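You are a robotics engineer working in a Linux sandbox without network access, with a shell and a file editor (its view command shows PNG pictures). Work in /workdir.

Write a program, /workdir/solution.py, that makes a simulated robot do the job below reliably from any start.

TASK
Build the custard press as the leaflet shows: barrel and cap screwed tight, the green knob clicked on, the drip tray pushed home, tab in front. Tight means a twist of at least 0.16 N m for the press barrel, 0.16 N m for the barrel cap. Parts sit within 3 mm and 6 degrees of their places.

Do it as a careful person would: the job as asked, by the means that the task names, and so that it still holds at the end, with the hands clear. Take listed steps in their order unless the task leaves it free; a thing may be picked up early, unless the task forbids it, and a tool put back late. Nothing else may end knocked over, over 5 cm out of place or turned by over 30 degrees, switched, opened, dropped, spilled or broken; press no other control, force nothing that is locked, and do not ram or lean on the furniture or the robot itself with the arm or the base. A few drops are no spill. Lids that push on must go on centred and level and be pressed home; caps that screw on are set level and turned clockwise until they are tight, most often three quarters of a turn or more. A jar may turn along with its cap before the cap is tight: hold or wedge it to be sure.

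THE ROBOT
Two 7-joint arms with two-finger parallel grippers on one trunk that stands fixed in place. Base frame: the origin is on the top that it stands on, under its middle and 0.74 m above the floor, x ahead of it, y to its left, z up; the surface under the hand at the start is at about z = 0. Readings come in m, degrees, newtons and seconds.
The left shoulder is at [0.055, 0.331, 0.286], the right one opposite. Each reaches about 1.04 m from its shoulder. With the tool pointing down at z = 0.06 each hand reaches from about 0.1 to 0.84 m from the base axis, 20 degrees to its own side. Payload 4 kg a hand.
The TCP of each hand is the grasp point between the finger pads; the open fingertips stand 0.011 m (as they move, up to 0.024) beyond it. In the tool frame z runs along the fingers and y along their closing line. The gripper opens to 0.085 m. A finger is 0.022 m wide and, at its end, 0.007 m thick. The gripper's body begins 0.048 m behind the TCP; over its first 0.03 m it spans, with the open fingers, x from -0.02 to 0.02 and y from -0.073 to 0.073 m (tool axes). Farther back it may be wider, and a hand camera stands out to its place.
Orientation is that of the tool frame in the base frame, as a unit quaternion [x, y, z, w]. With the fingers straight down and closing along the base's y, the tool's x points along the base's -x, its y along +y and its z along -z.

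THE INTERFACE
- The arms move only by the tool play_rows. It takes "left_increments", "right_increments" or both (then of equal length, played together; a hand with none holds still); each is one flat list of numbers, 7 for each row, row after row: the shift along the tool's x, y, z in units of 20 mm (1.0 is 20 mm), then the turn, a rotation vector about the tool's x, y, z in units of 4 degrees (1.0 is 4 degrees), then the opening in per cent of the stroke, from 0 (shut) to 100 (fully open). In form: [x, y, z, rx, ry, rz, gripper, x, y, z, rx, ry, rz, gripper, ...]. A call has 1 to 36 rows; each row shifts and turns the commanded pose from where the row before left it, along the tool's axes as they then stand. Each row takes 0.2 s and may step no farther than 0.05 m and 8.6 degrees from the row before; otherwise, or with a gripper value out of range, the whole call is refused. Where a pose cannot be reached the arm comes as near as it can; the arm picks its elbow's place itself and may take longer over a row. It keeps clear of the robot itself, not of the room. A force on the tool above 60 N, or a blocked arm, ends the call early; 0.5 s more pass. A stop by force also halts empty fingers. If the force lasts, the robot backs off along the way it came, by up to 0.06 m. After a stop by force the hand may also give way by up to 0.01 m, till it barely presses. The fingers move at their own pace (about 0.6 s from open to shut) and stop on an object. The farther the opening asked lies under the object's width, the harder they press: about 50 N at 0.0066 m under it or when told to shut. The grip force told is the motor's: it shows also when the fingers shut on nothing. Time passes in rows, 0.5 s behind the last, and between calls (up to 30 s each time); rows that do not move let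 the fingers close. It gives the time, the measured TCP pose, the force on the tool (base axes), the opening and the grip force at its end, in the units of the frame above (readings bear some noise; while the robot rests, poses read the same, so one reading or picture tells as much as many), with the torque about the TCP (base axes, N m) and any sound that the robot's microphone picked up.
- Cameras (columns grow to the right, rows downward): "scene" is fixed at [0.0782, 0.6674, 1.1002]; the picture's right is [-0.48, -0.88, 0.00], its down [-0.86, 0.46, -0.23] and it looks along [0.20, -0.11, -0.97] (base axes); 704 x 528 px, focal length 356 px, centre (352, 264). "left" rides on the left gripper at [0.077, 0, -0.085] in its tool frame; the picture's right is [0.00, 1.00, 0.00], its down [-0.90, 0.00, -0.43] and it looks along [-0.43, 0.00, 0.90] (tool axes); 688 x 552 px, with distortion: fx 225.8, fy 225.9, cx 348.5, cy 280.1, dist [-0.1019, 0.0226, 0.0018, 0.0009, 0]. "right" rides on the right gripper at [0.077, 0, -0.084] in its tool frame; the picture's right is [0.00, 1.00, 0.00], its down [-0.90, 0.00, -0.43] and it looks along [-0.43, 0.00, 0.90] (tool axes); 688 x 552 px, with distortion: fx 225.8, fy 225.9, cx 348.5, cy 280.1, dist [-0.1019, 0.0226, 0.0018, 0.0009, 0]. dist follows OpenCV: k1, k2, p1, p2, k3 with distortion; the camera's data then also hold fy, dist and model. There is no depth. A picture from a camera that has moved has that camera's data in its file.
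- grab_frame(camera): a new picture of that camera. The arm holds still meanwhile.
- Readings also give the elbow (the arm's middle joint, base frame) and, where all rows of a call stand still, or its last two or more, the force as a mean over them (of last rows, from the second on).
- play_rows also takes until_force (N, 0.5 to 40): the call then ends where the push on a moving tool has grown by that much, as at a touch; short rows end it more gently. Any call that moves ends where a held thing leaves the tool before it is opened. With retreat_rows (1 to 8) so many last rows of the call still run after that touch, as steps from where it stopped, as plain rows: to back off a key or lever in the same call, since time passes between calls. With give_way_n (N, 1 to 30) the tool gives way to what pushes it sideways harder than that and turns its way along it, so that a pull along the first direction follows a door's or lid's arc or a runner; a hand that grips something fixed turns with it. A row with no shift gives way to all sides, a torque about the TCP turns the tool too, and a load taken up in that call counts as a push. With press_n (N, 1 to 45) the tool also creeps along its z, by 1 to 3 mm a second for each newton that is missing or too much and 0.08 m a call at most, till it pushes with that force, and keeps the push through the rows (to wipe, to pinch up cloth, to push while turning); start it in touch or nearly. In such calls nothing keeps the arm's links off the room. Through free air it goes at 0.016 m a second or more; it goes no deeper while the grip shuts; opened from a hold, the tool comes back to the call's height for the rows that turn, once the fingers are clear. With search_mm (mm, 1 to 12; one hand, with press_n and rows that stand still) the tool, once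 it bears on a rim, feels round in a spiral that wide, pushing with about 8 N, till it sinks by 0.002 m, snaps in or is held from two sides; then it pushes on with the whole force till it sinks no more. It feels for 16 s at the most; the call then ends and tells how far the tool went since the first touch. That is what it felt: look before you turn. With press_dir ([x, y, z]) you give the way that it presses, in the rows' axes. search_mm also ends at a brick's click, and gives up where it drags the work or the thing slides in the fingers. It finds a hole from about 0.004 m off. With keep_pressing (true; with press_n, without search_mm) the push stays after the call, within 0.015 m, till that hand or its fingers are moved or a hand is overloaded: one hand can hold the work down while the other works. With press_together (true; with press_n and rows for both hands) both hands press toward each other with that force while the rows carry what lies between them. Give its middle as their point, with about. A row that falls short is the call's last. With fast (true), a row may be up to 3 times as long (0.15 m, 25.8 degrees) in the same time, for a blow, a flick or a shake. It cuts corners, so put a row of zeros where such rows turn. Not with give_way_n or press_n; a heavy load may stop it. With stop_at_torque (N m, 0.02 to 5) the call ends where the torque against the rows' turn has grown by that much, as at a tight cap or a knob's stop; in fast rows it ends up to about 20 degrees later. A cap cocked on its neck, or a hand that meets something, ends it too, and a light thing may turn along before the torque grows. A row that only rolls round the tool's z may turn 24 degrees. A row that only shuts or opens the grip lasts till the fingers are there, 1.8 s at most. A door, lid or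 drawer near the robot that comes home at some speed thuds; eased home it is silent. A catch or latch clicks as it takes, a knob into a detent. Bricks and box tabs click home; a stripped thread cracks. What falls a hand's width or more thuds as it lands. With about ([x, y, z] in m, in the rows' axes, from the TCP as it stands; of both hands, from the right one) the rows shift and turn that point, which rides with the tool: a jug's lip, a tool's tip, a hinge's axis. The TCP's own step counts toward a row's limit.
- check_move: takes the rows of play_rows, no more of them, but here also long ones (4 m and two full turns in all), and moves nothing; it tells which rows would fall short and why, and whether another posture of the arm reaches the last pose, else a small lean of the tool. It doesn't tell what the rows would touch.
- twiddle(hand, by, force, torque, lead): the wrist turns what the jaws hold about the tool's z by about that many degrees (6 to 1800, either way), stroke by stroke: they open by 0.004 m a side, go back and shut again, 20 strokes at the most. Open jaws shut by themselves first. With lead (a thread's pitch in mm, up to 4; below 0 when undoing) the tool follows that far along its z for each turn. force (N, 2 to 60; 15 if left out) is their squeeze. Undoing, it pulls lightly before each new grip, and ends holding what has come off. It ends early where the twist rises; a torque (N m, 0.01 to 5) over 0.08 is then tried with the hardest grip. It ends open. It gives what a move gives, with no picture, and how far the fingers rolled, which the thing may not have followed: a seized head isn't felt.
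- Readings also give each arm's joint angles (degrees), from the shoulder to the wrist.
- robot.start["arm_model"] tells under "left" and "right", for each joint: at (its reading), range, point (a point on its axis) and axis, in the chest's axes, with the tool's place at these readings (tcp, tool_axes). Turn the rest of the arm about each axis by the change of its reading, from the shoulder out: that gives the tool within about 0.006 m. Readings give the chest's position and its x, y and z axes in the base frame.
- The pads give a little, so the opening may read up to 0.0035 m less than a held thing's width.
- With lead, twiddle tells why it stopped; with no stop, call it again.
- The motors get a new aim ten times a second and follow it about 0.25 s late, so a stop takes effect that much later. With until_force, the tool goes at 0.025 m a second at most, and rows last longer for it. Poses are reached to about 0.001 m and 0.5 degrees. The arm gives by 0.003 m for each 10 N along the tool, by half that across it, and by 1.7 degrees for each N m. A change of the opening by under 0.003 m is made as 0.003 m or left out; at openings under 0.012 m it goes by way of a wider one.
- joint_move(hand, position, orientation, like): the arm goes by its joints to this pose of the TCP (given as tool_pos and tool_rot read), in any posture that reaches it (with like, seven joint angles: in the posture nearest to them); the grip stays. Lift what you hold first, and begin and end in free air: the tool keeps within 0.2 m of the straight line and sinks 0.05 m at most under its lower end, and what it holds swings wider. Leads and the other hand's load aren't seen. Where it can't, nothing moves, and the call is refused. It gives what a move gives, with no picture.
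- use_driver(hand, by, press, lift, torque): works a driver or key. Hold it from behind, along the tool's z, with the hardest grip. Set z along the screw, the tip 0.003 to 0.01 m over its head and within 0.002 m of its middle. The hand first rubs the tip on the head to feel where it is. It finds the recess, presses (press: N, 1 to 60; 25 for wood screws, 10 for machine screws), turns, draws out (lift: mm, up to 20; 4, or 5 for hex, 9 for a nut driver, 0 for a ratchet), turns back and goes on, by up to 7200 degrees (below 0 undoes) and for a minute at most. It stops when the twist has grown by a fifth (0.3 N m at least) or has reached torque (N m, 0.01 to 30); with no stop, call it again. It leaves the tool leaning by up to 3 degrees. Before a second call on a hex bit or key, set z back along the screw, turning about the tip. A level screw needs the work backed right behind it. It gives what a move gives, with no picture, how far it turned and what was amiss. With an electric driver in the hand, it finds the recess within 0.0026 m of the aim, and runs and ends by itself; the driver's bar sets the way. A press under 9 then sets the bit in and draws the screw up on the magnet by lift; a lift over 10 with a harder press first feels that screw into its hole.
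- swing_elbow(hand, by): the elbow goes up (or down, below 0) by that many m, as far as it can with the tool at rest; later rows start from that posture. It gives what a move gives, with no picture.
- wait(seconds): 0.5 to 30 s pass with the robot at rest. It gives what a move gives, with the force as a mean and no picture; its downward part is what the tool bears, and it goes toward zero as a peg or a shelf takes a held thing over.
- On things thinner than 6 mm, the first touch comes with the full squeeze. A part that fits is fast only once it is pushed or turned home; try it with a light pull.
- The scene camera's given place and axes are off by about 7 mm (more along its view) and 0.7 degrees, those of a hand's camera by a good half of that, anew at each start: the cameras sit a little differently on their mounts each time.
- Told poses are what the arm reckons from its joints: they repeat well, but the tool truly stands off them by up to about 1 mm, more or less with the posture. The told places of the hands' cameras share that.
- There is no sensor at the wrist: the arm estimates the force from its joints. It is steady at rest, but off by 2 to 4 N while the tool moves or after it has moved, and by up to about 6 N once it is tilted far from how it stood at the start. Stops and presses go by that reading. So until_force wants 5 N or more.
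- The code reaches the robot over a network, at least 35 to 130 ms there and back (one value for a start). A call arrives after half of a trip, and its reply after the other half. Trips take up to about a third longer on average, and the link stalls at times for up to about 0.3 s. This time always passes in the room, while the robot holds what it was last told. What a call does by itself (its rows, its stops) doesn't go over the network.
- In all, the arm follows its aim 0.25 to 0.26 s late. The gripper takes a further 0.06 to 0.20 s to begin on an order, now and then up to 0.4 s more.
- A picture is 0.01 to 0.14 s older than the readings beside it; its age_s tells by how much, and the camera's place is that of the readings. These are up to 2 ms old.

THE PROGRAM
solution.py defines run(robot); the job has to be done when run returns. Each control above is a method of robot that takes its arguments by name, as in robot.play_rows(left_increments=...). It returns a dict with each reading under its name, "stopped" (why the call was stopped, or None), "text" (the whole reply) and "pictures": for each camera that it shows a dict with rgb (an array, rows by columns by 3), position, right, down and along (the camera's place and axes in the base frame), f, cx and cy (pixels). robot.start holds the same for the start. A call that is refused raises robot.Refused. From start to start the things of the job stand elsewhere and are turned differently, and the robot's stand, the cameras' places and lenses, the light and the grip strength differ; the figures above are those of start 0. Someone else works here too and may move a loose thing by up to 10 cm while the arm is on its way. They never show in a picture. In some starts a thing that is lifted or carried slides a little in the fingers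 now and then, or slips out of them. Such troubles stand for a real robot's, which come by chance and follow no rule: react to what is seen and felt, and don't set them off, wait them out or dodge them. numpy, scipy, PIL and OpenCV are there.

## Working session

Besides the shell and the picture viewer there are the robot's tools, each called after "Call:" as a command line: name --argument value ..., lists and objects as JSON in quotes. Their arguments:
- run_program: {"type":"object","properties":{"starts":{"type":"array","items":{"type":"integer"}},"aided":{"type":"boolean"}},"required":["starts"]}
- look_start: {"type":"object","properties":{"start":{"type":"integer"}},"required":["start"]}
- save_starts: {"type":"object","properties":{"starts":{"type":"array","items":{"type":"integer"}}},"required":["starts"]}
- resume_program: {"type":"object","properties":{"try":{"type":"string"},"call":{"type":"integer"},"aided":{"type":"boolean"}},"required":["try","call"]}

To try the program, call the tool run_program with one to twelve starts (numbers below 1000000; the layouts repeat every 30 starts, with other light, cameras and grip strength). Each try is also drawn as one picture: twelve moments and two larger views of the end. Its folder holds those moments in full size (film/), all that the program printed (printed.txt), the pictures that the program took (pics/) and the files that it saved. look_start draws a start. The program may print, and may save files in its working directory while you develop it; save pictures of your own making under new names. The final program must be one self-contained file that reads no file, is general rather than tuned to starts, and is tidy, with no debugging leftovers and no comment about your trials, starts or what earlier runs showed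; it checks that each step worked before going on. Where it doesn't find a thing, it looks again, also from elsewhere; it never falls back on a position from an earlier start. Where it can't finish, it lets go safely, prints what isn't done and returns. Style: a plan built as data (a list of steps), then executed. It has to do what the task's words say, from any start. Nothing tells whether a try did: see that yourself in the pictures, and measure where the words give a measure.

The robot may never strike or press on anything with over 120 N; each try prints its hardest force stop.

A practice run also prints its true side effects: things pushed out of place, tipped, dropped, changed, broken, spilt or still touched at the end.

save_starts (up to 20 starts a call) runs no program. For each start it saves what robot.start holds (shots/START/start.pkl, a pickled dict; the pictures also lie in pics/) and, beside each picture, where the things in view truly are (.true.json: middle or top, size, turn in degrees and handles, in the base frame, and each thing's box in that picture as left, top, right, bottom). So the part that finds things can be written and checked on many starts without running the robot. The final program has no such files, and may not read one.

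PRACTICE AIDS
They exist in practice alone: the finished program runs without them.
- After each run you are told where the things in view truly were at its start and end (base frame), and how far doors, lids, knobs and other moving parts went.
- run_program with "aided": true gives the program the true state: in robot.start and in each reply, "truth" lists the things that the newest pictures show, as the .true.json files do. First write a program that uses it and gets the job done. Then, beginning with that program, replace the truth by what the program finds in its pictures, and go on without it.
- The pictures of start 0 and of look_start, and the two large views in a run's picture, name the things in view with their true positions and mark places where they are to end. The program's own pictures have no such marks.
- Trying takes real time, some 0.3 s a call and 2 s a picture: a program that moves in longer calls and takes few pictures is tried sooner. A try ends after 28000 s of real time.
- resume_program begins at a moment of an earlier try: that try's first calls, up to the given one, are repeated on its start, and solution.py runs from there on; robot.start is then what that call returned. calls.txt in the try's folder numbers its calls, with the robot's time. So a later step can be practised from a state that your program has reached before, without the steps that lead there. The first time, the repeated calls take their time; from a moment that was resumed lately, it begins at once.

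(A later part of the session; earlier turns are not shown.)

```bash
cd /workdir && sed -n 420,860p solution.py
```

```text
    @cached_property
    def grain(self):
        """For each pixel, how clearly an edge runs near it, and the doubled angle of its normal."""
        red, green, blue = cv2.split(cv2.GaussianBlur(self.rgb * np.float32(self.gain), (0, 0), 0.8))
        tensor = 0
        for layer in ((red + green + blue) / 3, 1.5 * (red - green), 1.5 * (blue - green)):
            gx, gy = (cv2.Sobel(layer, cv2.CV_32F, *order, scale=1 / 8) for order in ((1, 0), (0, 1)))
            tensor = tensor + np.dstack([gx * gx - gy * gy, 2 * gx * gy, gx * gx + gy * gy])
        tensor = cv2.GaussianBlur(tensor, (0, 0), 0.8)
        return np.float16(tensor[..., :2] / (tensor[..., 2:] + 25))

    def agreement(self, pixels, normals):
        """For each set of pixels, how well edges with these normals run through them."""
        doubled = np.c_[normals[:, 0] ** 2 - normals[:, 1] ** 2, 2 * normals[:, 0] * normals[:, 1]]
        return np.tensordot(np.float64(sample(self.grain, pixels)), doubled, 2)

    def open_to(self, points, solids):
        """Which of the points are in the picture and not hidden."""
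        keep = self.shows(points) > 0
        for shape, pose in solids:
            keep[keep] = ~shape.hides(carry(inv(pose), points[keep]), carry(inv(pose), self.eye))
        return keep

    def marks(self, shape, pose, solids=(), spacing=3.0):
        """The shape's visible edge points, their pixels and the edges' normals in the picture."""
        eye = carry(inv(pose), self.eye)
        points, tangents = shape.marks(eye, max(spacing * norm(eye - shape.middle) / self.focal[0], shape.radius / 30))
        keep = self.open_to(carry(pose, points), [(shape, pose), *solids])
        points, ahead = carry(pose, points[keep]), carry(pose, points[keep] + 0.1 * MM * tangents[keep])
        pixels = self.project(points)
        return points, pixels, unit(self.project(ahead) - pixels)[:, ::-1] * [1, -1]

    def edges(self, pixels, normals, reach):
        """How far along each normal the likeliest edge lies (pixels), and how clear it is (0 to 1)."""
        steps = np.arange(-reach - 1, reach + 1.01, 0.25)
        places, along = pixels[:, None] + steps[:, None] * normals[:, None], normals[:, None, ::-1] * [1, -1]
        image = np.float32(self.rgb)
        left, middle, right = (cv2.remap(image, np.float32(places + k * along), None, cv2.INTER_CUBIC)
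                               for k in (-1, 0, 1))
        profile = (left + middle + right) / 3
        slope = self.gain * norm(profile[:, 4:] - profile[:, :-4], axis=-1)
        before, here, after = slope[:, :-2], slope[:, 1:-1], slope[:, 2:]
        merit = np.where((here > before) & (here >= after), here * np.exp(-(steps[3:-3] / reach) ** 2), 0)
        peak = np.arange(len(pixels)), merit.argmax(1)
        fine = 0.125 * (before - after)[peak] / np.minimum((before + after - 2 * here)[peak], -1e-6)
        across = self.gain * norm((left - right)[:, 3:-3][peak], axis=-1) / 2
        clear = np.clip((here[peak] - 1.5 * across - 3) / 10, 0, 1) * (merit[peak] > 0)
        return steps[3:-3][peak[1]] + np.clip(fine, -0.25, 0.25), clear


def sample(layer, pixels):
    cols, rows = (np.clip(pixels[..., i] + 0.5, 0, layer.shape[1 - i] - 1).astype(int) for i in (0, 1))
    return layer[rows, cols]


def levers(points, pulls, pivot):
    """How pixel offsets with these gradients grow with a shift and a turn in the pivot's axes."""
    return np.c_[pulls @ pivot[:3, :3], np.radians(np.cross(points - pivot[:3, 3], pulls) @ pivot[:3, :3])]


def crowded(pixels, normals):
    """Which edge points have another edge running close beside them."""
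    apart = pixels[None] - pixels[:, None]
    across = np.abs((apart * normals[:, None]).sum(-1))
    return ((across > 0.7) & (norm(apart, axis=-1) < 3.2) & (np.abs(normals @ normals.T) > 0.93)).any(1)


def fit(part, pose, views, solids=(), play=RESTING, axes=np.eye(3), reaches=(4, 3, 2, 1.5, 1.5), mount_play=0):
    """Move the part within its play till its edges lie on those of the pictures.

    With mount_play the camera's place on the hand is fitted too.
    """
    spread, state = np.r_[play, np.broadcast_to(mount_play, 6)], np.zeros(12)
    pivot, start = frame(carry(pose, part.shape.middle), axes), pose
    cameras, views = [view.pose for view in views], [copy.copy(view) for view in views]
    for reach in reaches:
        table = [np.zeros((0, 15))]
        for view in views:
            points, pixels, normals = view.marks(part.shape, pose, solids)
            if len(points):
                pulls = np.transpose([((view.project(points + 0.1 * MM * axis) - pixels) * normals).sum(1)
                                      for axis in (X, Y, Z)]) / (0.1 * MM)
                slopes = np.c_[levers(points, pulls, pivot), -levers(points, pulls, view.pose)] * spread
                table.append(np.c_[slopes, *view.edges(pixels, normals, reach), 1 - 0.8 * crowded(pixels, normals)])
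        table, step = np.vstack(table), np.zeros(12)
        slopes, (offsets, clear, alone) = table[:, :12], table[:, 12:].T
        for _ in range(6):
            weighted = slopes.T * clear * alone / (1 + ((offsets - slopes @ step) / (0.3 * reach)) ** 2) ** 2
            step = np.linalg.solve(weighted @ slopes + np.eye(12), weighted @ offsets - state)
        state = state + step
        pose = pivot @ nudge((state * spread)[:6]) @ inv(pivot) @ start
        for view, camera in zip(views, cameras):
            view.pose = camera @ nudge((state * spread)[6:])
    found = (clear * alone) @ np.exp(-(offsets - slopes @ step) ** 2) / (alone.sum() + 8)
    return Sighting(found * painted(part, pose, views, solids) ** 0.5, pose, inv(views[0].tool) @ views[0].pose)


class Tracing:
    """The edges of a shape just as one picture shows them. It stands in for the shape in later fits."""

    def __init__(self, shape, pose, view):
        points, pixels, normals = view.marks(shape, pose, spacing=2)
        offsets, clear = view.edges(pixels, normals, 2.5)
        across, along = (ways @ view.pose[:3, :2].T for ways in (normals, normals[:, ::-1] * [1, -1]))
        points = points + across * (offsets * carry(inv(view.pose), points)[:, 2] / view.focal[0])[:, None]
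        self.points, self.tangents = carry(inv(pose), points[clear > 0.4]), along[clear > 0.4] @ pose[:3, :3]
        self.middle, self.radius = shape.middle, shape.radius

    def marks(self, eye, spacing):
        return self.points, self.tangents

    def hides(self, points, eye):
        return np.zeros(len(points), bool)


def follow_in_hand(part, holds, view, solids):
    """A sighting of a held part that has had these poses in the tool's frame and may have slid since."""
    def sight(start, play, reaches):
        return fit(part, view.tool @ start, [view], solids, play, view.tool[:3, :3], reaches)

    stayed = best(sight(held, CREEPING, (2.5, 1.5, 1.5)) for held in holds)
    if stayed.quality > 0.7 or not len(part.shape.points):
        return stayed
    points, tangents = (carry(holds[-1], part.shape.points + k * part.shape.tangents)[::2] for k in (0, 0.1 * MM))
    shifts = MM * np.array([(x, 0, z) for x in np.arange(-8.4, 8.5, 0.7) for z in np.arange(-7, 11, 0.7)])
    starts = []
    for pitch in np.arange(-24, 25, 1.5):
        swivel = shift(z=0.012) @ turn(Y, pitch) @ shift(z=-0.012)
        here, ahead = (view.project(carry(view.tool @ swivel, p)) for p in (points, tangents))
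        pixels = view.project(carry(view.tool, carry(swivel, points) + shifts[:, None]))
        scores = view.agreement(pixels, unit(ahead - here)[:, ::-1] * [1, -1]) / len(points)
        scores -= 0.002 * abs(pitch) + 5 * norm(shifts, axis=1)
        starts.append((scores.max(), frame(shifts[scores.argmax()]) @ swivel @ holds[-1]))
    slid = best(sight(start, SLIDING, (3, 2, 1.5, 1.5)) for start in foremost(starts, 4))
    return slid if slid.quality > max(0.42, stayed.quality + 0.22) else stayed


def painted(part, pose, views, solids):
    """The share of the part, as far as it is in sight, that has its colour."""
    points = carry(pose, part.paint)
    labels = np.concatenate([view.shows(points[view.open_to(points, solids)]) for view in views])
    return (labels & BIT[part.colour] > 0).sum() / (len(labels) + 1)


def fit_near(part, poses, views, solids=(), **options):
    """The best fit from those of the poses, or of small level shifts of them, whose edges agree best."""
    span = max(13.5, 80 * part.shape.radius)
    shifts = np.array(list(itertools.product(np.arange(-span, span + 1, 1.5) * MM, repeat=2)))
    starts = []
    for pose in poses:
        total = np.zeros(len(shifts))
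        for view in views:
            points, pixels, normals = view.marks(part.shape, pose, solids, spacing=5)
            moves = np.array([view.project(points + MM * axis) - pixels for axis in (X, Y)]) / MM
            total += view.agreement(pixels + np.tensordot(shifts, moves, 1), normals)
        starts.append((total.max(), shift(*shifts[total.argmax()]) @ pose))
    return best(fit(part, start, views, solids, **options) for start in foremost(starts, 3))


def leaning(part, pose):
    """The pose tilted in various ways, with the part's lowest point as high as it was."""
    middle, floor = frame(carry(pose, part.shape.middle)), carry(pose, part.shape.skin)[:, 2].min()
    for way, tilt in itertools.product(range(0, 360, 30), (8, 16, 25)):
        tilted = middle @ turn(toward(way), tilt) @ inv(middle) @ pose
        yield shift(z=floor - carry(tilted, part.shape.skin)[:, 2].min()) @ tilted


def supported(part, pose, solids):
    """Whether the table or a flat top of one of the solids is right under the part."""
    points = carry(pose, part.shape.skin)
    lowest = points[points[:, 2] < points[:, 2].min() + 2 * MM]
    gaps = [shape.distance(carry(inv(place), lowest)).min() for shape, place in solids if len(shape.boxes)]
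    return lowest[0, 2] < 0.005 or any(abs(gap) < 0.004 for gap in gaps)


def overlaps(part, pose, solids):
    """Whether the part would reach well into one of the solids."""
    points = carry(pose, part.shape.skin)
    return any(shape.distance(carry(inv(place), points)).min() < -3 * MM for shape, place in solids)


def fringe(part, pose):
    """Points on the table a little outside the part's footprint."""
    if part is LEAFLET:
        return carry(pose, LEAFLET_FRONT)
    points = carry(pose, part.shape.skin)
    ways = np.array([toward(a) for a in range(5, 360, 20)])
    corners = (points[(points @ ways.T).argmax(0)] + 0.012 * ways) * [1, 1, 0]
    return np.vstack([corners, (corners + np.roll(corners, 1, 0)) / 2])


class Field:
    """A grid over a stretch of the table, with what some views show at its cells, level by level."""

    CELL, LEVEL, MARGIN = 0.004, 0.008, 60

    def __init__(self, views, low, high):
        self.views = views
        xs, ys = (np.arange(a, b, self.CELL) for a, b in zip(low, high))
        self.ground = np.stack(np.meshgrid(xs, ys, [0.0], indexing="ij"), -1)[:, :, 0]
        self.labels, self.shares = {}, {}

    def at(self, level):
        if level not in self.labels:
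            self.labels[level] = np.array([view.shows(self.ground + level * self.LEVEL * Z) for view in self.views])
        return self.labels[level]

    @cached_property
    def table(self):
        """The cells within the outline of the table."""
        green = np.uint8((self.at(0) & BIT["table"]).any(0))
        mask, cells = np.zeros_like(green), cv2.findNonZero(cv2.morphologyEx(green, cv2.MORPH_OPEN, np.ones((7, 7))))
        return (mask if cells is None else cv2.fillConvexPoly(mask, cv2.convexHull(cells), 1)) > 0

    def share(self, colour, level):
        """How well the views agree on this colour; for the table, one view that shows it is enough."""
        if (colour, level) not in self.shares:
            hits = (self.at(level) & BIT[colour] > 0).sum(0)
            share = hits > 0 if colour == "table" else (hits / ((self.at(level) > 0).sum(0) + 0.2)) ** 2
            self.shares[colour, level] = np.pad(np.uint8(255 * share), self.MARGIN)
        return self.shares[colour, level]

    def match(self, colour, points):
        """For each cell, how well the points have this colour if their origin stands there."""
        total = np.zeros(self.ground.shape[:2], np.uint16)
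        for i, j, level in np.round(points / [self.CELL, self.CELL, self.LEVEL]).astype(int):
            i, j = (min(max(k + self.MARGIN, 0), 2 * self.MARGIN) for k in (i, j))
            total += self.share(colour, level)[i:i + total.shape[0], j:j + total.shape[1]]
        return total / np.float32(255 * len(points))

    def room(self, solids):
        """For each cell, how far it lies from the footprints of the solids."""
        free = np.ones(self.ground.shape[:2], np.uint8)
        for shape, pose in solids:
            points = carry(pose, shape.skin)
            cells = (points[points[:, 2] < 0.05] - self.ground[0, 0])[:, 1::-1] / self.CELL
            if len(cells):
                cv2.fillConvexPoly(free, cv2.convexHull(np.round(cells).astype(np.int32)), 0)
        return cv2.distanceTransform(free, cv2.DIST_L2, 5) * self.CELL

    def guesses(self, part, rest, solids):
        """For each likely place of a part that rests like this, the poses that suit its colour there."""
        steps = 1 if part.round and abs(rest[2, 2]) > 0.99 else int(min(90, part.shape.radius * 800))
        poses = [turn(Z, yaw) @ rest for yaw in np.linspace(0, 360, steps, False)]
        scores = np.array([self.match(part.colour, carry(pose, part.paint))
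                           * (0.1 + self.match("table", fringe(part, pose)) ** 2) for pose in poses], np.float16)
        inland = cv2.erode(np.uint8(self.table), np.ones((7, 7))) > 0
        peaks = np.float32(scores.max(0) * np.where(inland | (part is LEAFLET), 1, 0.2))
        size = int(0.6 * part.shape.radius / self.CELL) * 2 + 1
        tops = (peaks == cv2.dilate(peaks, np.ones((size, size)))) & (peaks > 0.015)
        if carry(rest, part.shape.skin)[:, 2].min() < 0.005:
            tops &= self.room(solids) > min(0.5 * part.shape.radius, 0.016)
        spots = []
        for spot in self.ground[tops][np.argsort(-peaks[tops])][:30]:
            near = norm(self.ground - spot, axis=-1) < 0.3 * part.shape.radius
            cells, local = self.ground[near], scores[:, near]
            places = [frame(cells[row.argmax()]) @ pose for pose, row in zip(poses, local)
                      if row.max() >= 0.7 * local.max()]
            if supported(part, places[0], solids) and all(norm(spot - other) > 0.01 for other in spots):
                spots.append(spot)
                yield places

    def best_views(self, part, pose, solids, count=3):
        """The views that show most of the part, and largest."""
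        points = carry(pose, part.paint)
        merits = [view.open_to(points, solids).mean() ** 2 / norm(view.eye - points.mean(0)) for view in self.views]
        return foremost([pair for pair in zip(merits, self.views) if pair[0] > 0.3 * max(merits)], count)

    def search(self, part, rest, solids, count=7):
        """Sightings of a part that rests like this."""
        return [fit_near(part, poses, views, solids)
                for poses in itertools.islice(self.guesses(part, rest, solids), count)
                if (views := self.best_views(part, poses[0], solids))]


class Clutter:
    """Whatever stands on the table beside the known solids, and all that lies beyond its edge."""

    TOPS = np.array([12, 24, 36, 50, 66, 85, 110, 140, 180, 230, 290]) * MM
    MARGIN = 0.008

    def __init__(self, field, solids):
        self.corner, layers = field.ground[0, 0, :2], []
        for view in field.views:
            known = np.ones(view.labels.shape, np.uint8)
            for shape, pose in solids:
                view.blank(known, carry(pose, shape.skin))
            layers.append(view.labels * (cv2.erode(known, np.ones((7, 7))) | (view.labels & BIT["table"] > 0)))
        standing, distances = field.table.copy(), []
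        for bottom in np.r_[0.002, self.TOPS[:-1]]:
            points = field.ground[standing] + bottom * Z
            labels = np.array([sample(layer, view.project(points)) for view, layer in zip(field.views, layers)])
            standing[standing] = ~(labels & BIT["table"]).any(0) & ((labels > 0).sum(0) >= 2)
            standing = cv2.morphologyEx(np.uint8(standing), cv2.MORPH_OPEN, np.ones((3, 3))) > 0
            taken = standing | ~field.table & (bottom < 0.03)
            distances.append(np.minimum(cv2.distanceTransform(np.uint8(~taken), cv2.DIST_L2, 5), 100) * field.CELL)
        self.distances = np.dstack(distances)

    def depth(self, centres, radii):
        """How deep each set of spheres comes into the clutter's margin."""
        level = sample(self.distances, (centres[..., :2] - self.corner)[..., ::-1] / Field.CELL)
        gaps = np.hypot(level, np.maximum(centres[..., 2:] - self.TOPS, 0)).min(-1)
        return np.maximum(radii + self.MARGIN - gaps, 0).max(-1)


# ----------------------------------------------------------------------------
# The arms
# ----------------------------------------------------------------------------

STROKE = 0.085


def fingertip(width):
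    """How far the fingertips stand beyond the TCP at this opening."""
    return np.sqrt(0.057 ** 2 - (width / 2 - 0.005) ** 2) - 0.0325


def hand_spheres(width):
    """Spheres (x, y, z, radius; tool axes) that cover the pads, and those that cover the rest."""
    tip, half, knuckle = fingertip(width) / MM, width / 2 / MM, 50 + 130 * width
    pads = [(x, half + y, tip - 1.5, 1.5) for x in (-9.5, -3, 3, 9.5) for y in (1.5, 5.5)]
    pads += [(x, half + 7, tip - back, 7) for x in (-4.5, 4.5) for back in (10, 20, 30)]
    body = [(x, y, z, 13) for x in (-8, 8) for y, z in
            ((half + 14, tip - 46), ((half + 14 + knuckle) / 2, tip / 2 - 53), (knuckle, -60), (knuckle, -80))]
    body += [(0, 14, -68, 22), (-42, 4, -98, 21), (82, 8, -98, 21), (58, 28, -148, 28), (52, 0, -125, 28)]
    body += [(0, 0, -z, 42 if z < 200 else 48) for z in range(115, 330, 35)]
    return [np.vstack([group, np.multiply(group, [1, -1, 1, 1])]) * MM for group in (pads, body)]


class Arm:
    """One arm with its gripper: what it can reach, and how it is moved."""

    def __init__(self, link, name):
        self.link, self.name = link, name
        model, chest = link.readings["arm_model"][name], np.array(link.readings["chest position"])
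        self.points, self.axes, self.ranges = model["point"] + chest, np.array(model["axis"]), np.array(model["range"])
        self.first_angles, self.first_pose = model["at"], frame(model["tcp"] + chest, np.transpose(model["tool_axes"]))
        base, shoulder, _, elbow, _, wrist, _ = self.points
        self.shoulder = np.r_[base[:2], shoulder[2]]
        self.upper, self.fore = norm(elbow - shoulder), norm(wrist - elbow)
        self.hand = norm(self.first_pose[:3, 3] - wrist)
        self.aim, self.opening = self.pose, self.width

    def reading(self, what):
        return np.array(self.link.readings[f"{self.name}_{what}"], float)

    @property
    def pose(self):
        return frame(self.reading("tool_pos"), Rotation.from_quat(self.reading("tool_rot")).as_matrix())

    @property
    def width(self):
        return float(self.reading("gripper_width"))

    @property
    def spread(self):
        """How wide the fingers are or are about to be."""
        return max(self.opening, self.width)

    # Reach

    def links(self, angles):
        """How far each link has moved since the start at these joint angles, from the shoulder out."""
        moves = (frame(point) @ turn(axis, change) @ frame(-point)
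                 for point, axis, change in zip(self.points, self.axes, angles - self.first_angles))
        return np.array(list(itertools.accumulate(moves, np.matmul)))

    def forward(self, angles):
        """The tool pose at these joint angles."""
        return self.links(angles)[-1] @ self.first_pose

    def solve(self, pose, angles):
        """The joint angles for this tool pose that lie nearest to the given ones."""
        for _ in range(12):
            links = self.links(angles)
            tool = links[-1] @ self.first_pose
            axes, points = (np.einsum("nij,nj->ni", links[:, :3, :3], ways) for ways in (self.axes, self.points))
            slopes = np.c_[np.cross(axes, tool[:3, 3] - points - links[:, :3, 3]), self.hand * axes]
            error = np.r_[(pose - tool)[:3, 3], self.hand * np.radians(tool[:3, :3] @ rotation_between(tool, pose))]
            step = np.degrees(slopes @ np.linalg.solve(slopes.T @ slopes + 1e-4 * np.eye(6), error))
            angles = np.clip(angles + step / max(1, norm(step) / 20), *(0.99 * self.ranges.T))
        return angles

    def bones(self, poses):
        """Elbow and wrist for tool poses, with the elbow straight above the arm's line."""
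        wrist = poses[..., :3, 3] - self.hand * poses[..., :3, 2]
        span = np.clip(norm(wrist - self.shoulder, axis=-1, keepdims=True), 0.15, self.upper + self.fore)
        out = unit(wrist - self.shoulder)
        along = (self.upper ** 2 - self.fore ** 2 + span ** 2) / (2 * span)
        rise = np.sqrt(np.maximum(self.upper ** 2 - along ** 2, 0))
        return self.shoulder + along * out + rise * unit(Z - out * out[..., 2:]), wrist

    def posture(self, poses):
        """Roughly the joint angles for tool poses with the elbow up, joint by joint."""
        elbow, wrist = self.bones(poses)
        upper, fore, tool = elbow - self.shoulder, unit(wrist - elbow), poses[..., :3, 2]
        side = unit(np.cross(Z, wrist - self.shoulder))
        hinge = unit(np.cross(fore, tool) + 0.3 * side)
        return np.array([swept(side, Y, Z), swept(Z, upper, side), 0 * side[..., 0], swept(upper, fore, side),
                         swept(side, hinge, fore), swept(fore, tool, hinge), swept(hinge, -poses[..., :3, 1], tool)])

    def strain(self, poses):
        """For tool poses: near 0 in an easy posture, above 1 where the joints come to the ends of their ranges."""
        bearing, _, _, _, swivel, bend, roll = np.abs(self.posture(poses))
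        out = self.bones(poses)[1] - self.shoulder
        radius = norm(out[..., :2], axis=-1)
        nearest = np.hypot(radius, np.maximum(out[..., 2], 0))
        return np.max([(0.29 - nearest) / 0.036, (norm(out, axis=-1) - 0.66) / 0.058, (0.22 - radius) / 0.06,
                       (bearing - 100) / 35, (bend - 95) / 17, (30 - bend) / 35, (swivel - 40) / 70,
                       (roll - 90) / 72, 0 * radius], axis=0)

    def polar(self, bearing, radius, height, yaw=0, pitch=0):
        """The tool pose at this height with the wrist at this bearing and radius from the arm's base."""
        pose = pointing_down((0, 0, 0), bearing + yaw, pitch)
        pose[:3, 3] = self.shoulder + radius * toward(bearing) + self.hand * pose[:3, 2]
        pose[2, 3] = height
        return pose

    # Moving

    def rows(self, path, step, spin):
        """The rows that take the commanded pose along the path, easing in and out."""
        path = [self.aim, *path]
        lengths = [max(norm(b[:3, 3] - a[:3, 3]) / step, norm(rotation_between(a, b)) / spin, 1e-6)
                   for a, b in zip(path, path[1:])]
        marks = np.r_[0, np.cumsum(lengths)]
        count = np.arange(np.ceil(marks[-1]) + 2 * (marks[-1] > 1.5 and step > 0.005))
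        pace = np.minimum(1, np.minimum(count + 1, count[::-1] + 1) / 3) if step > 0.005 else count * 0 + 1
        rows, last = [], self.aim
        for mark in np.cumsum(pace) / pace.sum() * marks[-1]:
            i = min(np.searchsorted(marks, mark), len(lengths))
            pose = between(path[i - 1], path[i], (mark - marks[i - 1]) / lengths[i - 1])
            rows.append([*(inv(last) @ pose)[:3, 3] / 0.02, *rotation_between(last, pose) / 4, self.percent])
            last = pose
        return rows

    @property
    def percent(self):
        return float(np.clip(100 * self.opening / STROKE, 0, 100))
```

View /workdir/runs/039_start120/film.png

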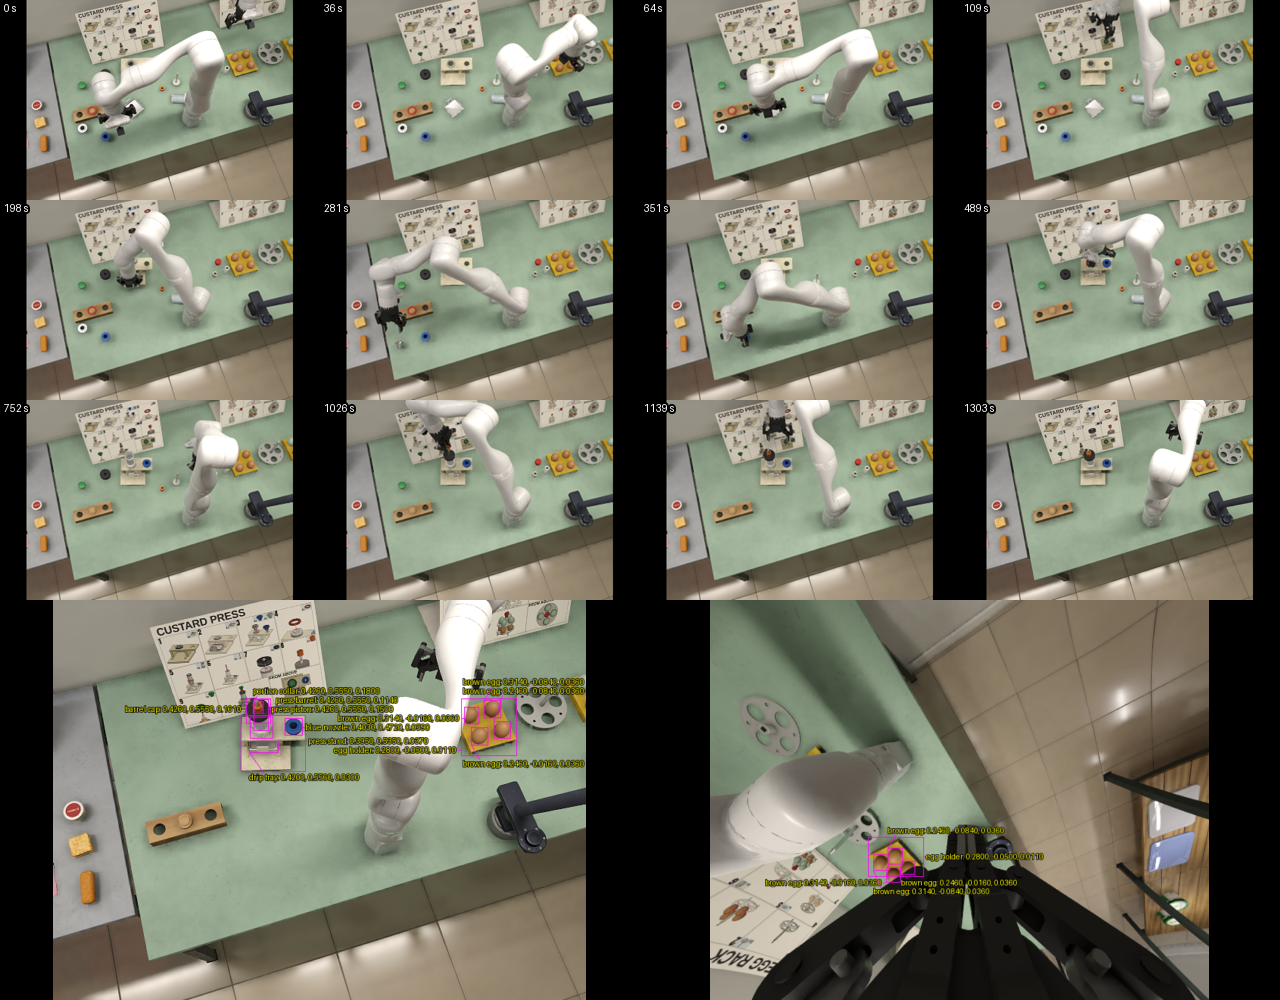

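View /workdir/runs/039_start148/film.png

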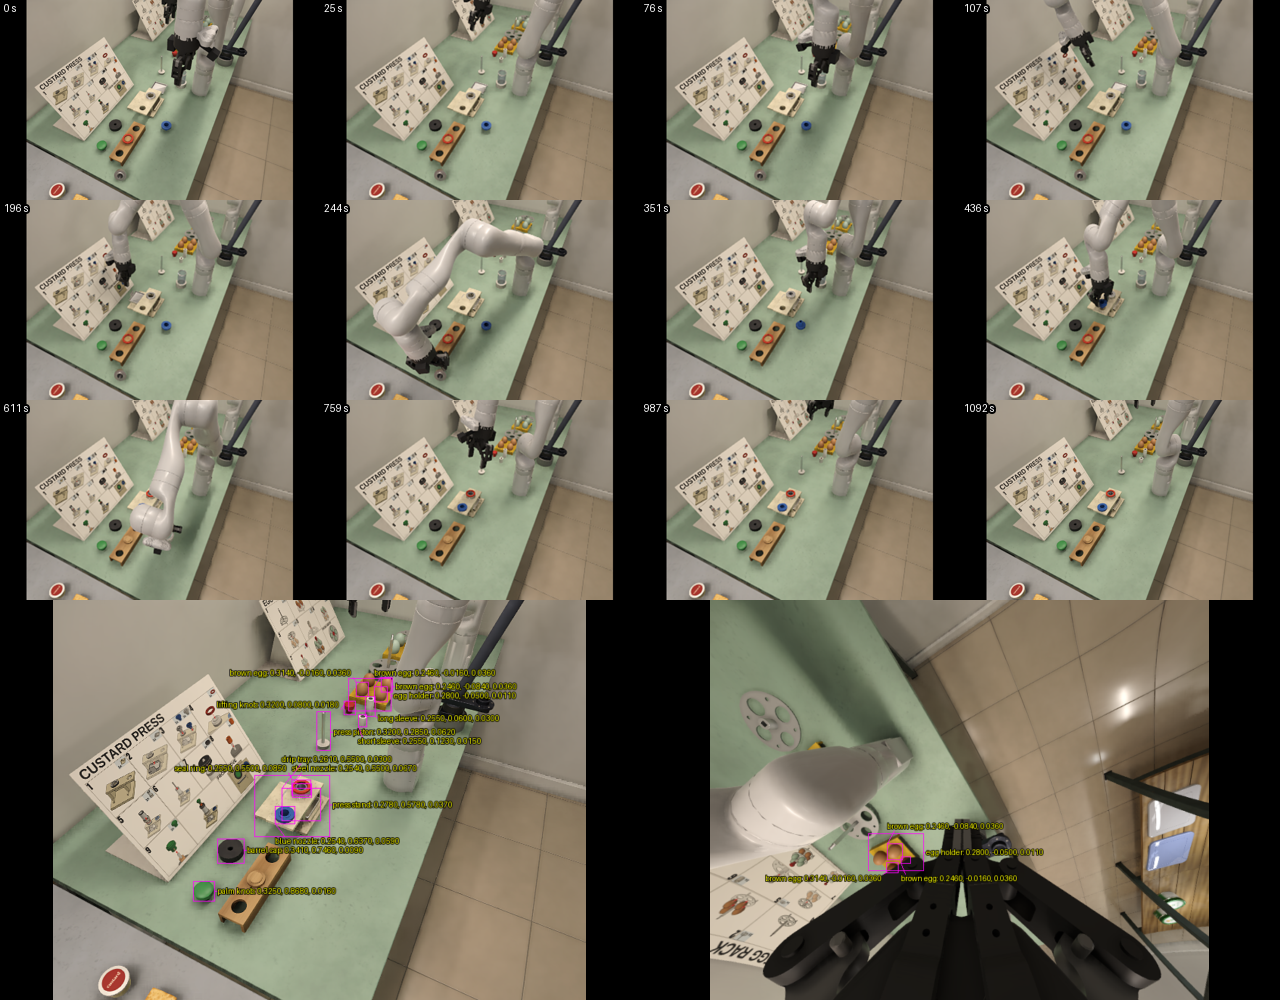

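```bash
cd /workdir && cp solution.py dev/final_039.py && sed -n 860,1185p solution.py
```

```text
    def play(self, rows, **options):
        """Play rows; tells whether they ran to their end."""
        for first in range(0, len(rows), 36):
            flat = [float(v) for row in rows[first:first + 36] for v in row]
            if self.link.call("play_rows", **{f"{self.name}_increments": flat}, **options)["stopped"]:
                return False
        return True

    def follow(self, path, step=0.035, spin=7.5, **options):
        """Move through the poses; tells whether the tool got to the last one."""
        return self.arrived(path[-1], self.play(self.rows(path, step, spin), **options))

    def travel(self, goal):
        """Turn the joints evenly to these angles, in short stages; tells whether they got there."""
        start = self.reading("joint angles")
        for angles in np.linspace(start, goal, int(np.abs(goal - start)[:6].max() / 40) + 2)[1:]:
            pose = self.forward(angles)
            stopped = self.link.call("joint_move", hand=self.name, position=pose[:3, 3].tolist(), like=angles.tolist(),
                                     orientation=Rotation.from_matrix(pose[:3, :3]).as_quat().tolist())["stopped"]
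            self.arrived(pose, not stopped)
            if stopped:
                return False
        return True

    def arrived(self, goal, done):
        """Whether the tool is at the goal. The commanded pose is not told, so it is drawn toward the measured one."""
        pose = self.pose
        there = done and norm(pose[:3, 3] - goal[:3, 3]) < 0.005 and norm(rotation_between(pose, goal)) < 2
        self.aim = between(goal, pose, 0.35) if there else pose
        return there

    def set_opening(self, width):
        self.opening = width
        self.play([[0] * 6 + [self.percent]])

    def press(self, force, rows, **options):
        """Push straight down with this force for so many rows."""
        down = [float(v) for v in -self.aim[2, :3]]
        self.play([[0] * 6 + [self.percent]] * rows, press_n=force, press_dir=down, **options)
        self.aim = self.pose

    def twiddle(self, **options):
        """Turn what the jaws hold; tells why it stopped."""
        stopped = self.link.call("twiddle", hand=self.name, **options)["stopped"]
        self.aim, self.opening = self.pose, self.width
        return stopped or ""


class Link:
    """The robot, with its newest readings and the sounds that it has heard."""

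    def __init__(self, robot):
        self.robot, self.readings, self.heard = robot, dict(robot.start), ""

    def call(self, control, **arguments):
        reply = getattr(self.robot, control)(**arguments)
        self.readings.update(reply)
        self.heard += " ".join(re.findall(r"heard:(.*)", reply["text"]))
        return reply


# ----------------------------------------------------------------------------
# Choosing grips and ways. A load is a held part with its pose in the tool's frame.
# ----------------------------------------------------------------------------

HOVER, LEEWAY = 0.06, 0.004
FROM_ABOVE = [shift(z=share * HOVER) for share in (0.3, 0.65, 1)]
EYE = np.array([0.077, 0, -0.085])

Grip = namedtuple("Grip", "cost pose width opening")
Transfer = namedtuple("Transfer", "cost grip pick target")
Goal = namedtuple("Goal", "poses approach steepest")


def wall_grips(part):
    """The ways to take a soft ring by its wall, with one finger inside it.

    A hand that leans outward gets best round the wall of a ring on a peg. A hand that has to lean
    over a flat top takes the wall with the lower corners of its pads.
    """
    _, y, z, _, width, _ = np.multiply(part.pinches[0], MM)
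    for (cost, lean), yaw in itertools.product(((0, 12), (0.3, 18), (1.4, 0), (1.5, 24)), (0, 180)):
        pose = shift(0, y - width / 2, z) @ turn(X, -lean) @ pointing_down((0, width / 2, fingertip(width)), yaw)
        yield Grip(cost, pose, width, width + 0.008)
    for pitch, side in itertools.product((12, -12, 22, -22, 32, -32), (1, -1)):
        corner = pointing_down(np.array([4.5 * np.sign(pitch), 19.4 * side, 2.8]) * MM, 0, pitch)
        yield Grip(3 + abs(pitch) / 20, corner @ shift(x=-0.011 * np.sign(pitch), z=-fingertip(0.007)), 0.007, 0.017)


def grips(part):
    """The ways to hold a part, the best first, each with the tool's pose in the part's frame."""
    if part is RING:
        return list(wall_grips(part))
    found = []
    for rank, (x, y, z, yaw, width, reach) in enumerate(part.pinches):
        for pitch, share in itertools.product((0, *range(-175, 180, 10)), (1, 0.35)):
            pose = pointing_down(np.array([x, y, z]) * MM, yaw, pitch)
            pose = pose @ shift(z=share * reach * MM - fingertip(width * MM))
            pads, body = ((part.shape.distance(carry(pose, spheres[:, :3])) - spheres[:, 3]).min()
                          for spheres in hand_spheres(width * MM))
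            if pads > -MM and body > 2 * MM:
                cost = (pitch != 0) + 4 * (share < 1) + (0, 1.5, 3.5, 1.5)[rank]
                found.append(Grip(cost, pose, width * MM, min(STROKE, (width + 16) * MM)))
    return sorted(found, key=lambda grip: grip.cost)


def spun(part, poses):
    """The poses that are as good as these: a round part may be turned about its axis."""
    return np.array([pose @ turn(Z, spin) for pose in poses for spin in range(0, 360 if part.round else 1, 10)])


def resting_at(spot, part, tilt):
    """The poses in which the part can rest on the spot at this tilt, as far as they differ."""
    yaws = range(0, 360, 30) if tilt % 180 or not part.round else [0]
    return [frame(spot) @ turn(Z, yaw) @ part.resting(tilt) for yaw in yaws]


def on_table(poses):
    """The goal of bringing a part to just above one of these poses."""
    return Goal([shift(z=LEEWAY) @ pose for pose in poses], FROM_ABOVE, 180)


class Planner:
    """Rates tool poses by reach and by room, among the things whose poses are known."""

    def __init__(self, arm, poses):
        self.arm, self.poses = arm, poses
        self.clutter, self.failed = None, []

    def solids(self, *skip):
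        return [(part.shape, pose) for part, pose in self.poses.items() if part not in skip]

    def room(self, centres, radii, skip=()):
        """The least gap of each set of spheres to the things, up to 0.04 m."""
        solids = self.solids(*skip) + [(POLE, shift(x=-0.05)), (POLE_FOOT, np.eye(4))]
        solids += [(ARM_BASE, frame(self.arm.shoulder * [1, 1, 0])), (OTHER_ARM, frame(self.arm.shoulder * [1, -1, 0]))]
        if LEAFLET in self.poses:
            solids.append((WALL, self.poses[LEAFLET]))
        radii, gaps = np.broadcast_to(radii, centres.shape[:-1]), np.full(centres.shape[:-1], 0.04)
        for shape, pose in solids:
            near = norm(centres - carry(pose, shape.middle), axis=-1) < shape.radius + radii + 0.04
            if near.any():
                gaps[near] = np.minimum(gaps[near], shape.distance(carry(inv(pose), centres[near])) - radii[near])
        return gaps.min(-1)

    def gaps(self, tools, opening, skip=(), load=None):
        """For tool poses: the gaps to the things and to the table, and how deep they go into clutter."""
        spheres = np.vstack(hand_spheres(opening))
        if load:
            skin = carry(load[1], load[0].shape.skin)
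            skin = skin[::len(skin) // 80 + 1]
            spheres = np.vstack([spheres, np.c_[skin, np.full(len(skin), 2 * MM)]])
        centres = np.einsum("nij,kj->nki", tools[:, :3, :3], spheres[:, :3]) + tools[:, None, :3, 3]
        elbow, wrist = self.arm.bones(tools)
        centres = np.concatenate([centres, np.linspace(wrist, elbow, 6, axis=1)[:, 1:4]], 1)
        radii = np.r_[spheres[:, 3], [0.055] * 3]
        depth = self.clutter.depth(centres, radii) if self.clutter else np.zeros(len(tools))
        return self.room(centres, radii, skip), (centres[..., 2] - radii).min(1), depth

    def rate(self, tools, opening, part=None, approach=FROM_ABOVE, tight=False):
        """The cost of working at each tool pose, with the way back along the tool and along the approach.

        With tight, the margins that a plan keeps for reach and room may be used up.
        """
        most_strain, least_gap = (1.15, -MM) if tight else (1, 0.5 * MM)
        stages = [tools @ shift(z=-back) for back in (0, 0.015, 0.035, HOVER)] + [move @ tools for move in approach]
        strain = self.arm.strain(np.array(stages)).max(0)
        cost = np.full(len(tools), np.inf)
        good = (strain < most_strain) & (tools[:, 2, 2] < 0.1)
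        if good.any():
            gap, height, depth = (values.reshape(len(stages), -1) for values in
                                  self.gaps(np.vstack([stage[good] for stage in stages]), opening, (part,)))
            gap, lean = gap.min(0), angle(tools[good, :3, 2], -Z) / 90
            cost[good] = np.where(np.minimum(gap, height.min(0)) > least_gap, 0, np.inf)
            cost[good] += 2 * strain[good] ** 2 + 3 * np.maximum(1 - gap / 0.015, 0) ** 2 + 250 * depth.max(0)
            cost[good] += 3 * lean ** 1.3
        for pose in self.failed:
            cost += 3 * np.exp(-(norm(tools[:, :3, 3] - pose[:3, 3], axis=1) / 0.02) ** 2
                               - 3 * (1 - np.abs(tools[:, :3, 1] @ pose[:3, 1])))
        return cost

    def placing(self, part, hold, width, goal, tight=False):
        """For a part held like this: the cost of the best of the goal's poses, and that pose."""
        targets = spun(part, goal.poses)
        costs = self.rate(targets @ hold, width + 0.008, part, goal.approach, tight)
        return costs.min(), targets[costs.argmin()]

    def transfer(self, part, start, goal):
        """The best way to bring the part from this pose to the goal in one grip, or None."""
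        best = Transfer(np.inf, None, None, None)
        for grip in grips(part):
            if grip.cost < best.cost and angle(grip.pose[:3, 2], -Z) < goal.steepest + 1:
                picks = spun(part, [start]) @ grip.pose
                costs = grip.cost + self.rate(picks, grip.opening, part)
                if costs.min() < best.cost:
                    cost, target = self.placing(part, grip.pose, grip.width, goal)
                    if cost + costs.min() < best.cost:
                        best = Transfer(cost + costs.min(), grip, picks[costs.argmin()], target)
        return best if best.grip else None

    def free_spots(self, part, near, count=6):
        """Places on the table with room to set the part down, apart from each other, the best first."""
        spots = np.array([self.arm.shoulder * [1, 1, 0] + radius * toward(bearing)
                          for radius in np.arange(0.25, 0.6, 0.03) for bearing in range(-70, 100, 5)])
        centres, radius = spots[:, None] + 0.01 * Z, 0.06
        room = self.room(centres, radius, (part,)) - self.clutter.depth(centres, radius + 0.03)
        reach = norm(spots - self.arm.shoulder, axis=1)
        costs = 0.06 * norm(spots - near, axis=1) + 0.15 * np.abs(reach - 0.48) - room
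        costs[room < min(part.shape.radius, 0.055) + 0.012 - radius] = np.inf
        while count and np.isfinite(costs.min()):
            spot, count = spots[costs.argmin()], count - 1
            costs[norm(spots - spot, axis=1) < 0.07] = np.inf
            yield spot

    def stopover(self, part, goal):
        """A transfer to a free spot, from where the part gets to the goal or can at least be turned more upright.

        A part that is laid on its side is let go about level, and tips over the rest of the way by itself.
        """
        start, tilts = self.poses[part], [tilt and max(tilt, 82) for tilt in part.tilts]
        for nearer, tilt in zip((None, *tilts), tilts):
            options = []
            for spot in self.free_spots(part, start[:3, 3]):
                onward = on_table(resting_at(spot, part, nearer)) if tilt else goal
                for pose in resting_at(spot, part, tilt):
                    if (first := self.transfer(part, start, on_table([pose]))) and (
                            second := self.transfer(part, pose, onward)):
                        options.append(first._replace(cost=first.cost + second.cost, target=pose))
                if len(options) > 2:
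                    break
            if options:
                return min(options, key=lambda option: option.cost)
        return None

    def push(self, face, stroke):
        """The best pose for the shut fingers at the end of a push on an upright face along its y, or None."""
        pads, tools, costs = hand_spheres(0.0)[0], [], []
        for yaw, back, side in itertools.product(range(0, 360, 30), range(0, 50, 12), range(-45, 46, 15)):
            tool = turn(Y, side) @ turn(X, back) @ pointing_down((0, 0, 0), yaw) @ shift(z=-fingertip(0))
            centres = carry(tool, pads[:, :3])
            tools.append(face @ shift(y=-(centres[:, 1] + pads[:, 3])[centres[:, 2] < 0.018].max()) @ tool)
            costs.append(abs(side) / 40 + (yaw % 180 != 90) + (yaw % 90 != 0))
        for share in (0, 0.5, 1):
            costs = costs + self.rate(frame(-share * stroke * face[:3, 1]) @ np.array(tools), 0.0, TRAY)
        return tools[costs.argmin()] if np.isfinite(costs.min()) else None

    def route(self, goal, opening, load=None, lowest=0.0):
        """A way to the goal: straight up, across by the joints as low as there is room, and straight down.

        Gives the pose at the top of the first stretch and the joint angles at both ends of the second.
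        """
        arm, least, way = self.arm, np.inf, None
        ends, first = (arm.aim, goal), arm.reading("joint angles")
        from_ends = np.minimum(np.arange(25), np.arange(25)[::-1])
        for level in np.arange(min(max(lowest, min(pose[2, 3] for pose in ends)), 0.43), 0.44, 0.02):
            tops = [shift(z=max(0, level - pose[2, 3])) @ pose for pose in ends]
            first, last = arm.solve(tops[0], first), arm.solve(tops[1], arm.posture(tops[1]))
            tools = np.array([arm.forward(angles) for angles in np.linspace(first, last, 25)])
            gap, height, depth = self.gaps(tools, opening, load[:1] if load else (), load)
            wanted = np.minimum(0.02, min(gap[0], gap[-1]) + 0.004 * from_ends)
            lack = max((wanted - MM - gap).max(), (0.01 - height).max(), depth[2:-2].max(),
                       norm((tools[[0, -1]] - tops)[:, :3, 3], axis=1).max() - 2 * MM)
            if lack < least:
                least, way = lack, (tops[0], first, last)
            if lack <= 0:
                break
        return way

    def viewpoints(self, point, distance, opening, load=None, skip=()):
        """Tool poses from which the camera has the point in clear sight at about that distance, and their costs."""
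        tools = np.array([pointing_down(point, yaw, pitch) @ frame(-EYE - (distance + more) * unit(slant))
                          for slant in ((-0.25, 0, 1), (-0.15, 0.4, 1), (-0.15, -0.4, 1)) for more in (0, 0.08)
                          for pitch in (0, -20, 20) for yaw in range(0, 360, 20)])
        strain = np.maximum(self.arm.strain(tools), self.arm.strain(shift(z=0.03) @ tools))
        tools, strain = tools[strain < 0.9], strain[strain < 0.9]
        gap, height, depth = self.gaps(tools, opening, load[:1] if load else (), load)
        eyes = tools[:, :3, :3] @ EYE + tools[:, :3, 3]
        hidden = sum(shape.hides(carry(inv(pose), eyes), carry(inv(pose), point))
                     for shape, pose in self.solids(*skip) + [(ARM_BASE, frame(self.arm.shoulder * [1, 1, 0]))])
        costs = (strain ** 2 + 3 * (1 + tools[:, 2, 2]) + 8 * norm(eyes - point, axis=1) + 3 * hidden
                 + 30 * np.maximum(0.135 - height, 0))
        good = (gap > 0.02) & (height > 0.03) & (depth <= 0)
        return tools[good], costs[good], eyes[good]


# ----------------------------------------------------------------------------
# The worker: the left arm with its camera, and what it knows of the table
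# ----------------------------------------------------------------------------

# Tool poses (see Arm.polar) from which the camera takes in all that the arm can reach.
SURVEY = ([(bearing, 0.22, 0.31, 0, -12) for bearing in (90, 58, 26, -6, -38, -70)]
          + [(bearing, 0.3, 0.31, -90, 0) for bearing in (-35, 5, 45, 85)])
TABLE_AREA = (-0.1, -0.4), (0.82, 1.08)

# Joint angles that draw the right hand in and then put it behind its own shoulder.
RIGHT_ARM_PARKING = [(50, -17, 0, 111, 0, 86, 90), (89, -24, -35, 110, -13, 90, 119)]

SURE, FAIR = 0.5, 0.33


class Trouble(Exception):
    """Something did not go as it should; the step is worth another attempt."""


def apart(part, a, b):
    """How far two poses of a part are from each other: the distance, and the angle that matters."""
    turned = angle(a[:3, 2], b[:3, 2]) if part.round else norm(rotation_between(a, b))
    return norm(carry(a, part.shape.middle) - carry(b, part.shape.middle)), turned


def unless_askew(part, sighting, askew):
    """The sighting, unless a tilted one fits clearly better and lies clearly elsewhere."""
    if askew.quality <= sighting.quality + 0.15:
        return sighting
    if sighting.quality < FAIR:
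        return askew
    distance, turned = apart(part, sighting.pose, askew.pose)
    return askew if distance > 3 * MM or turned > 4 else sighting


class Worker:
    """Moves, looks and keeps track of the things."""

    def __init__(self, robot):
        self.link = Link(robot)
```

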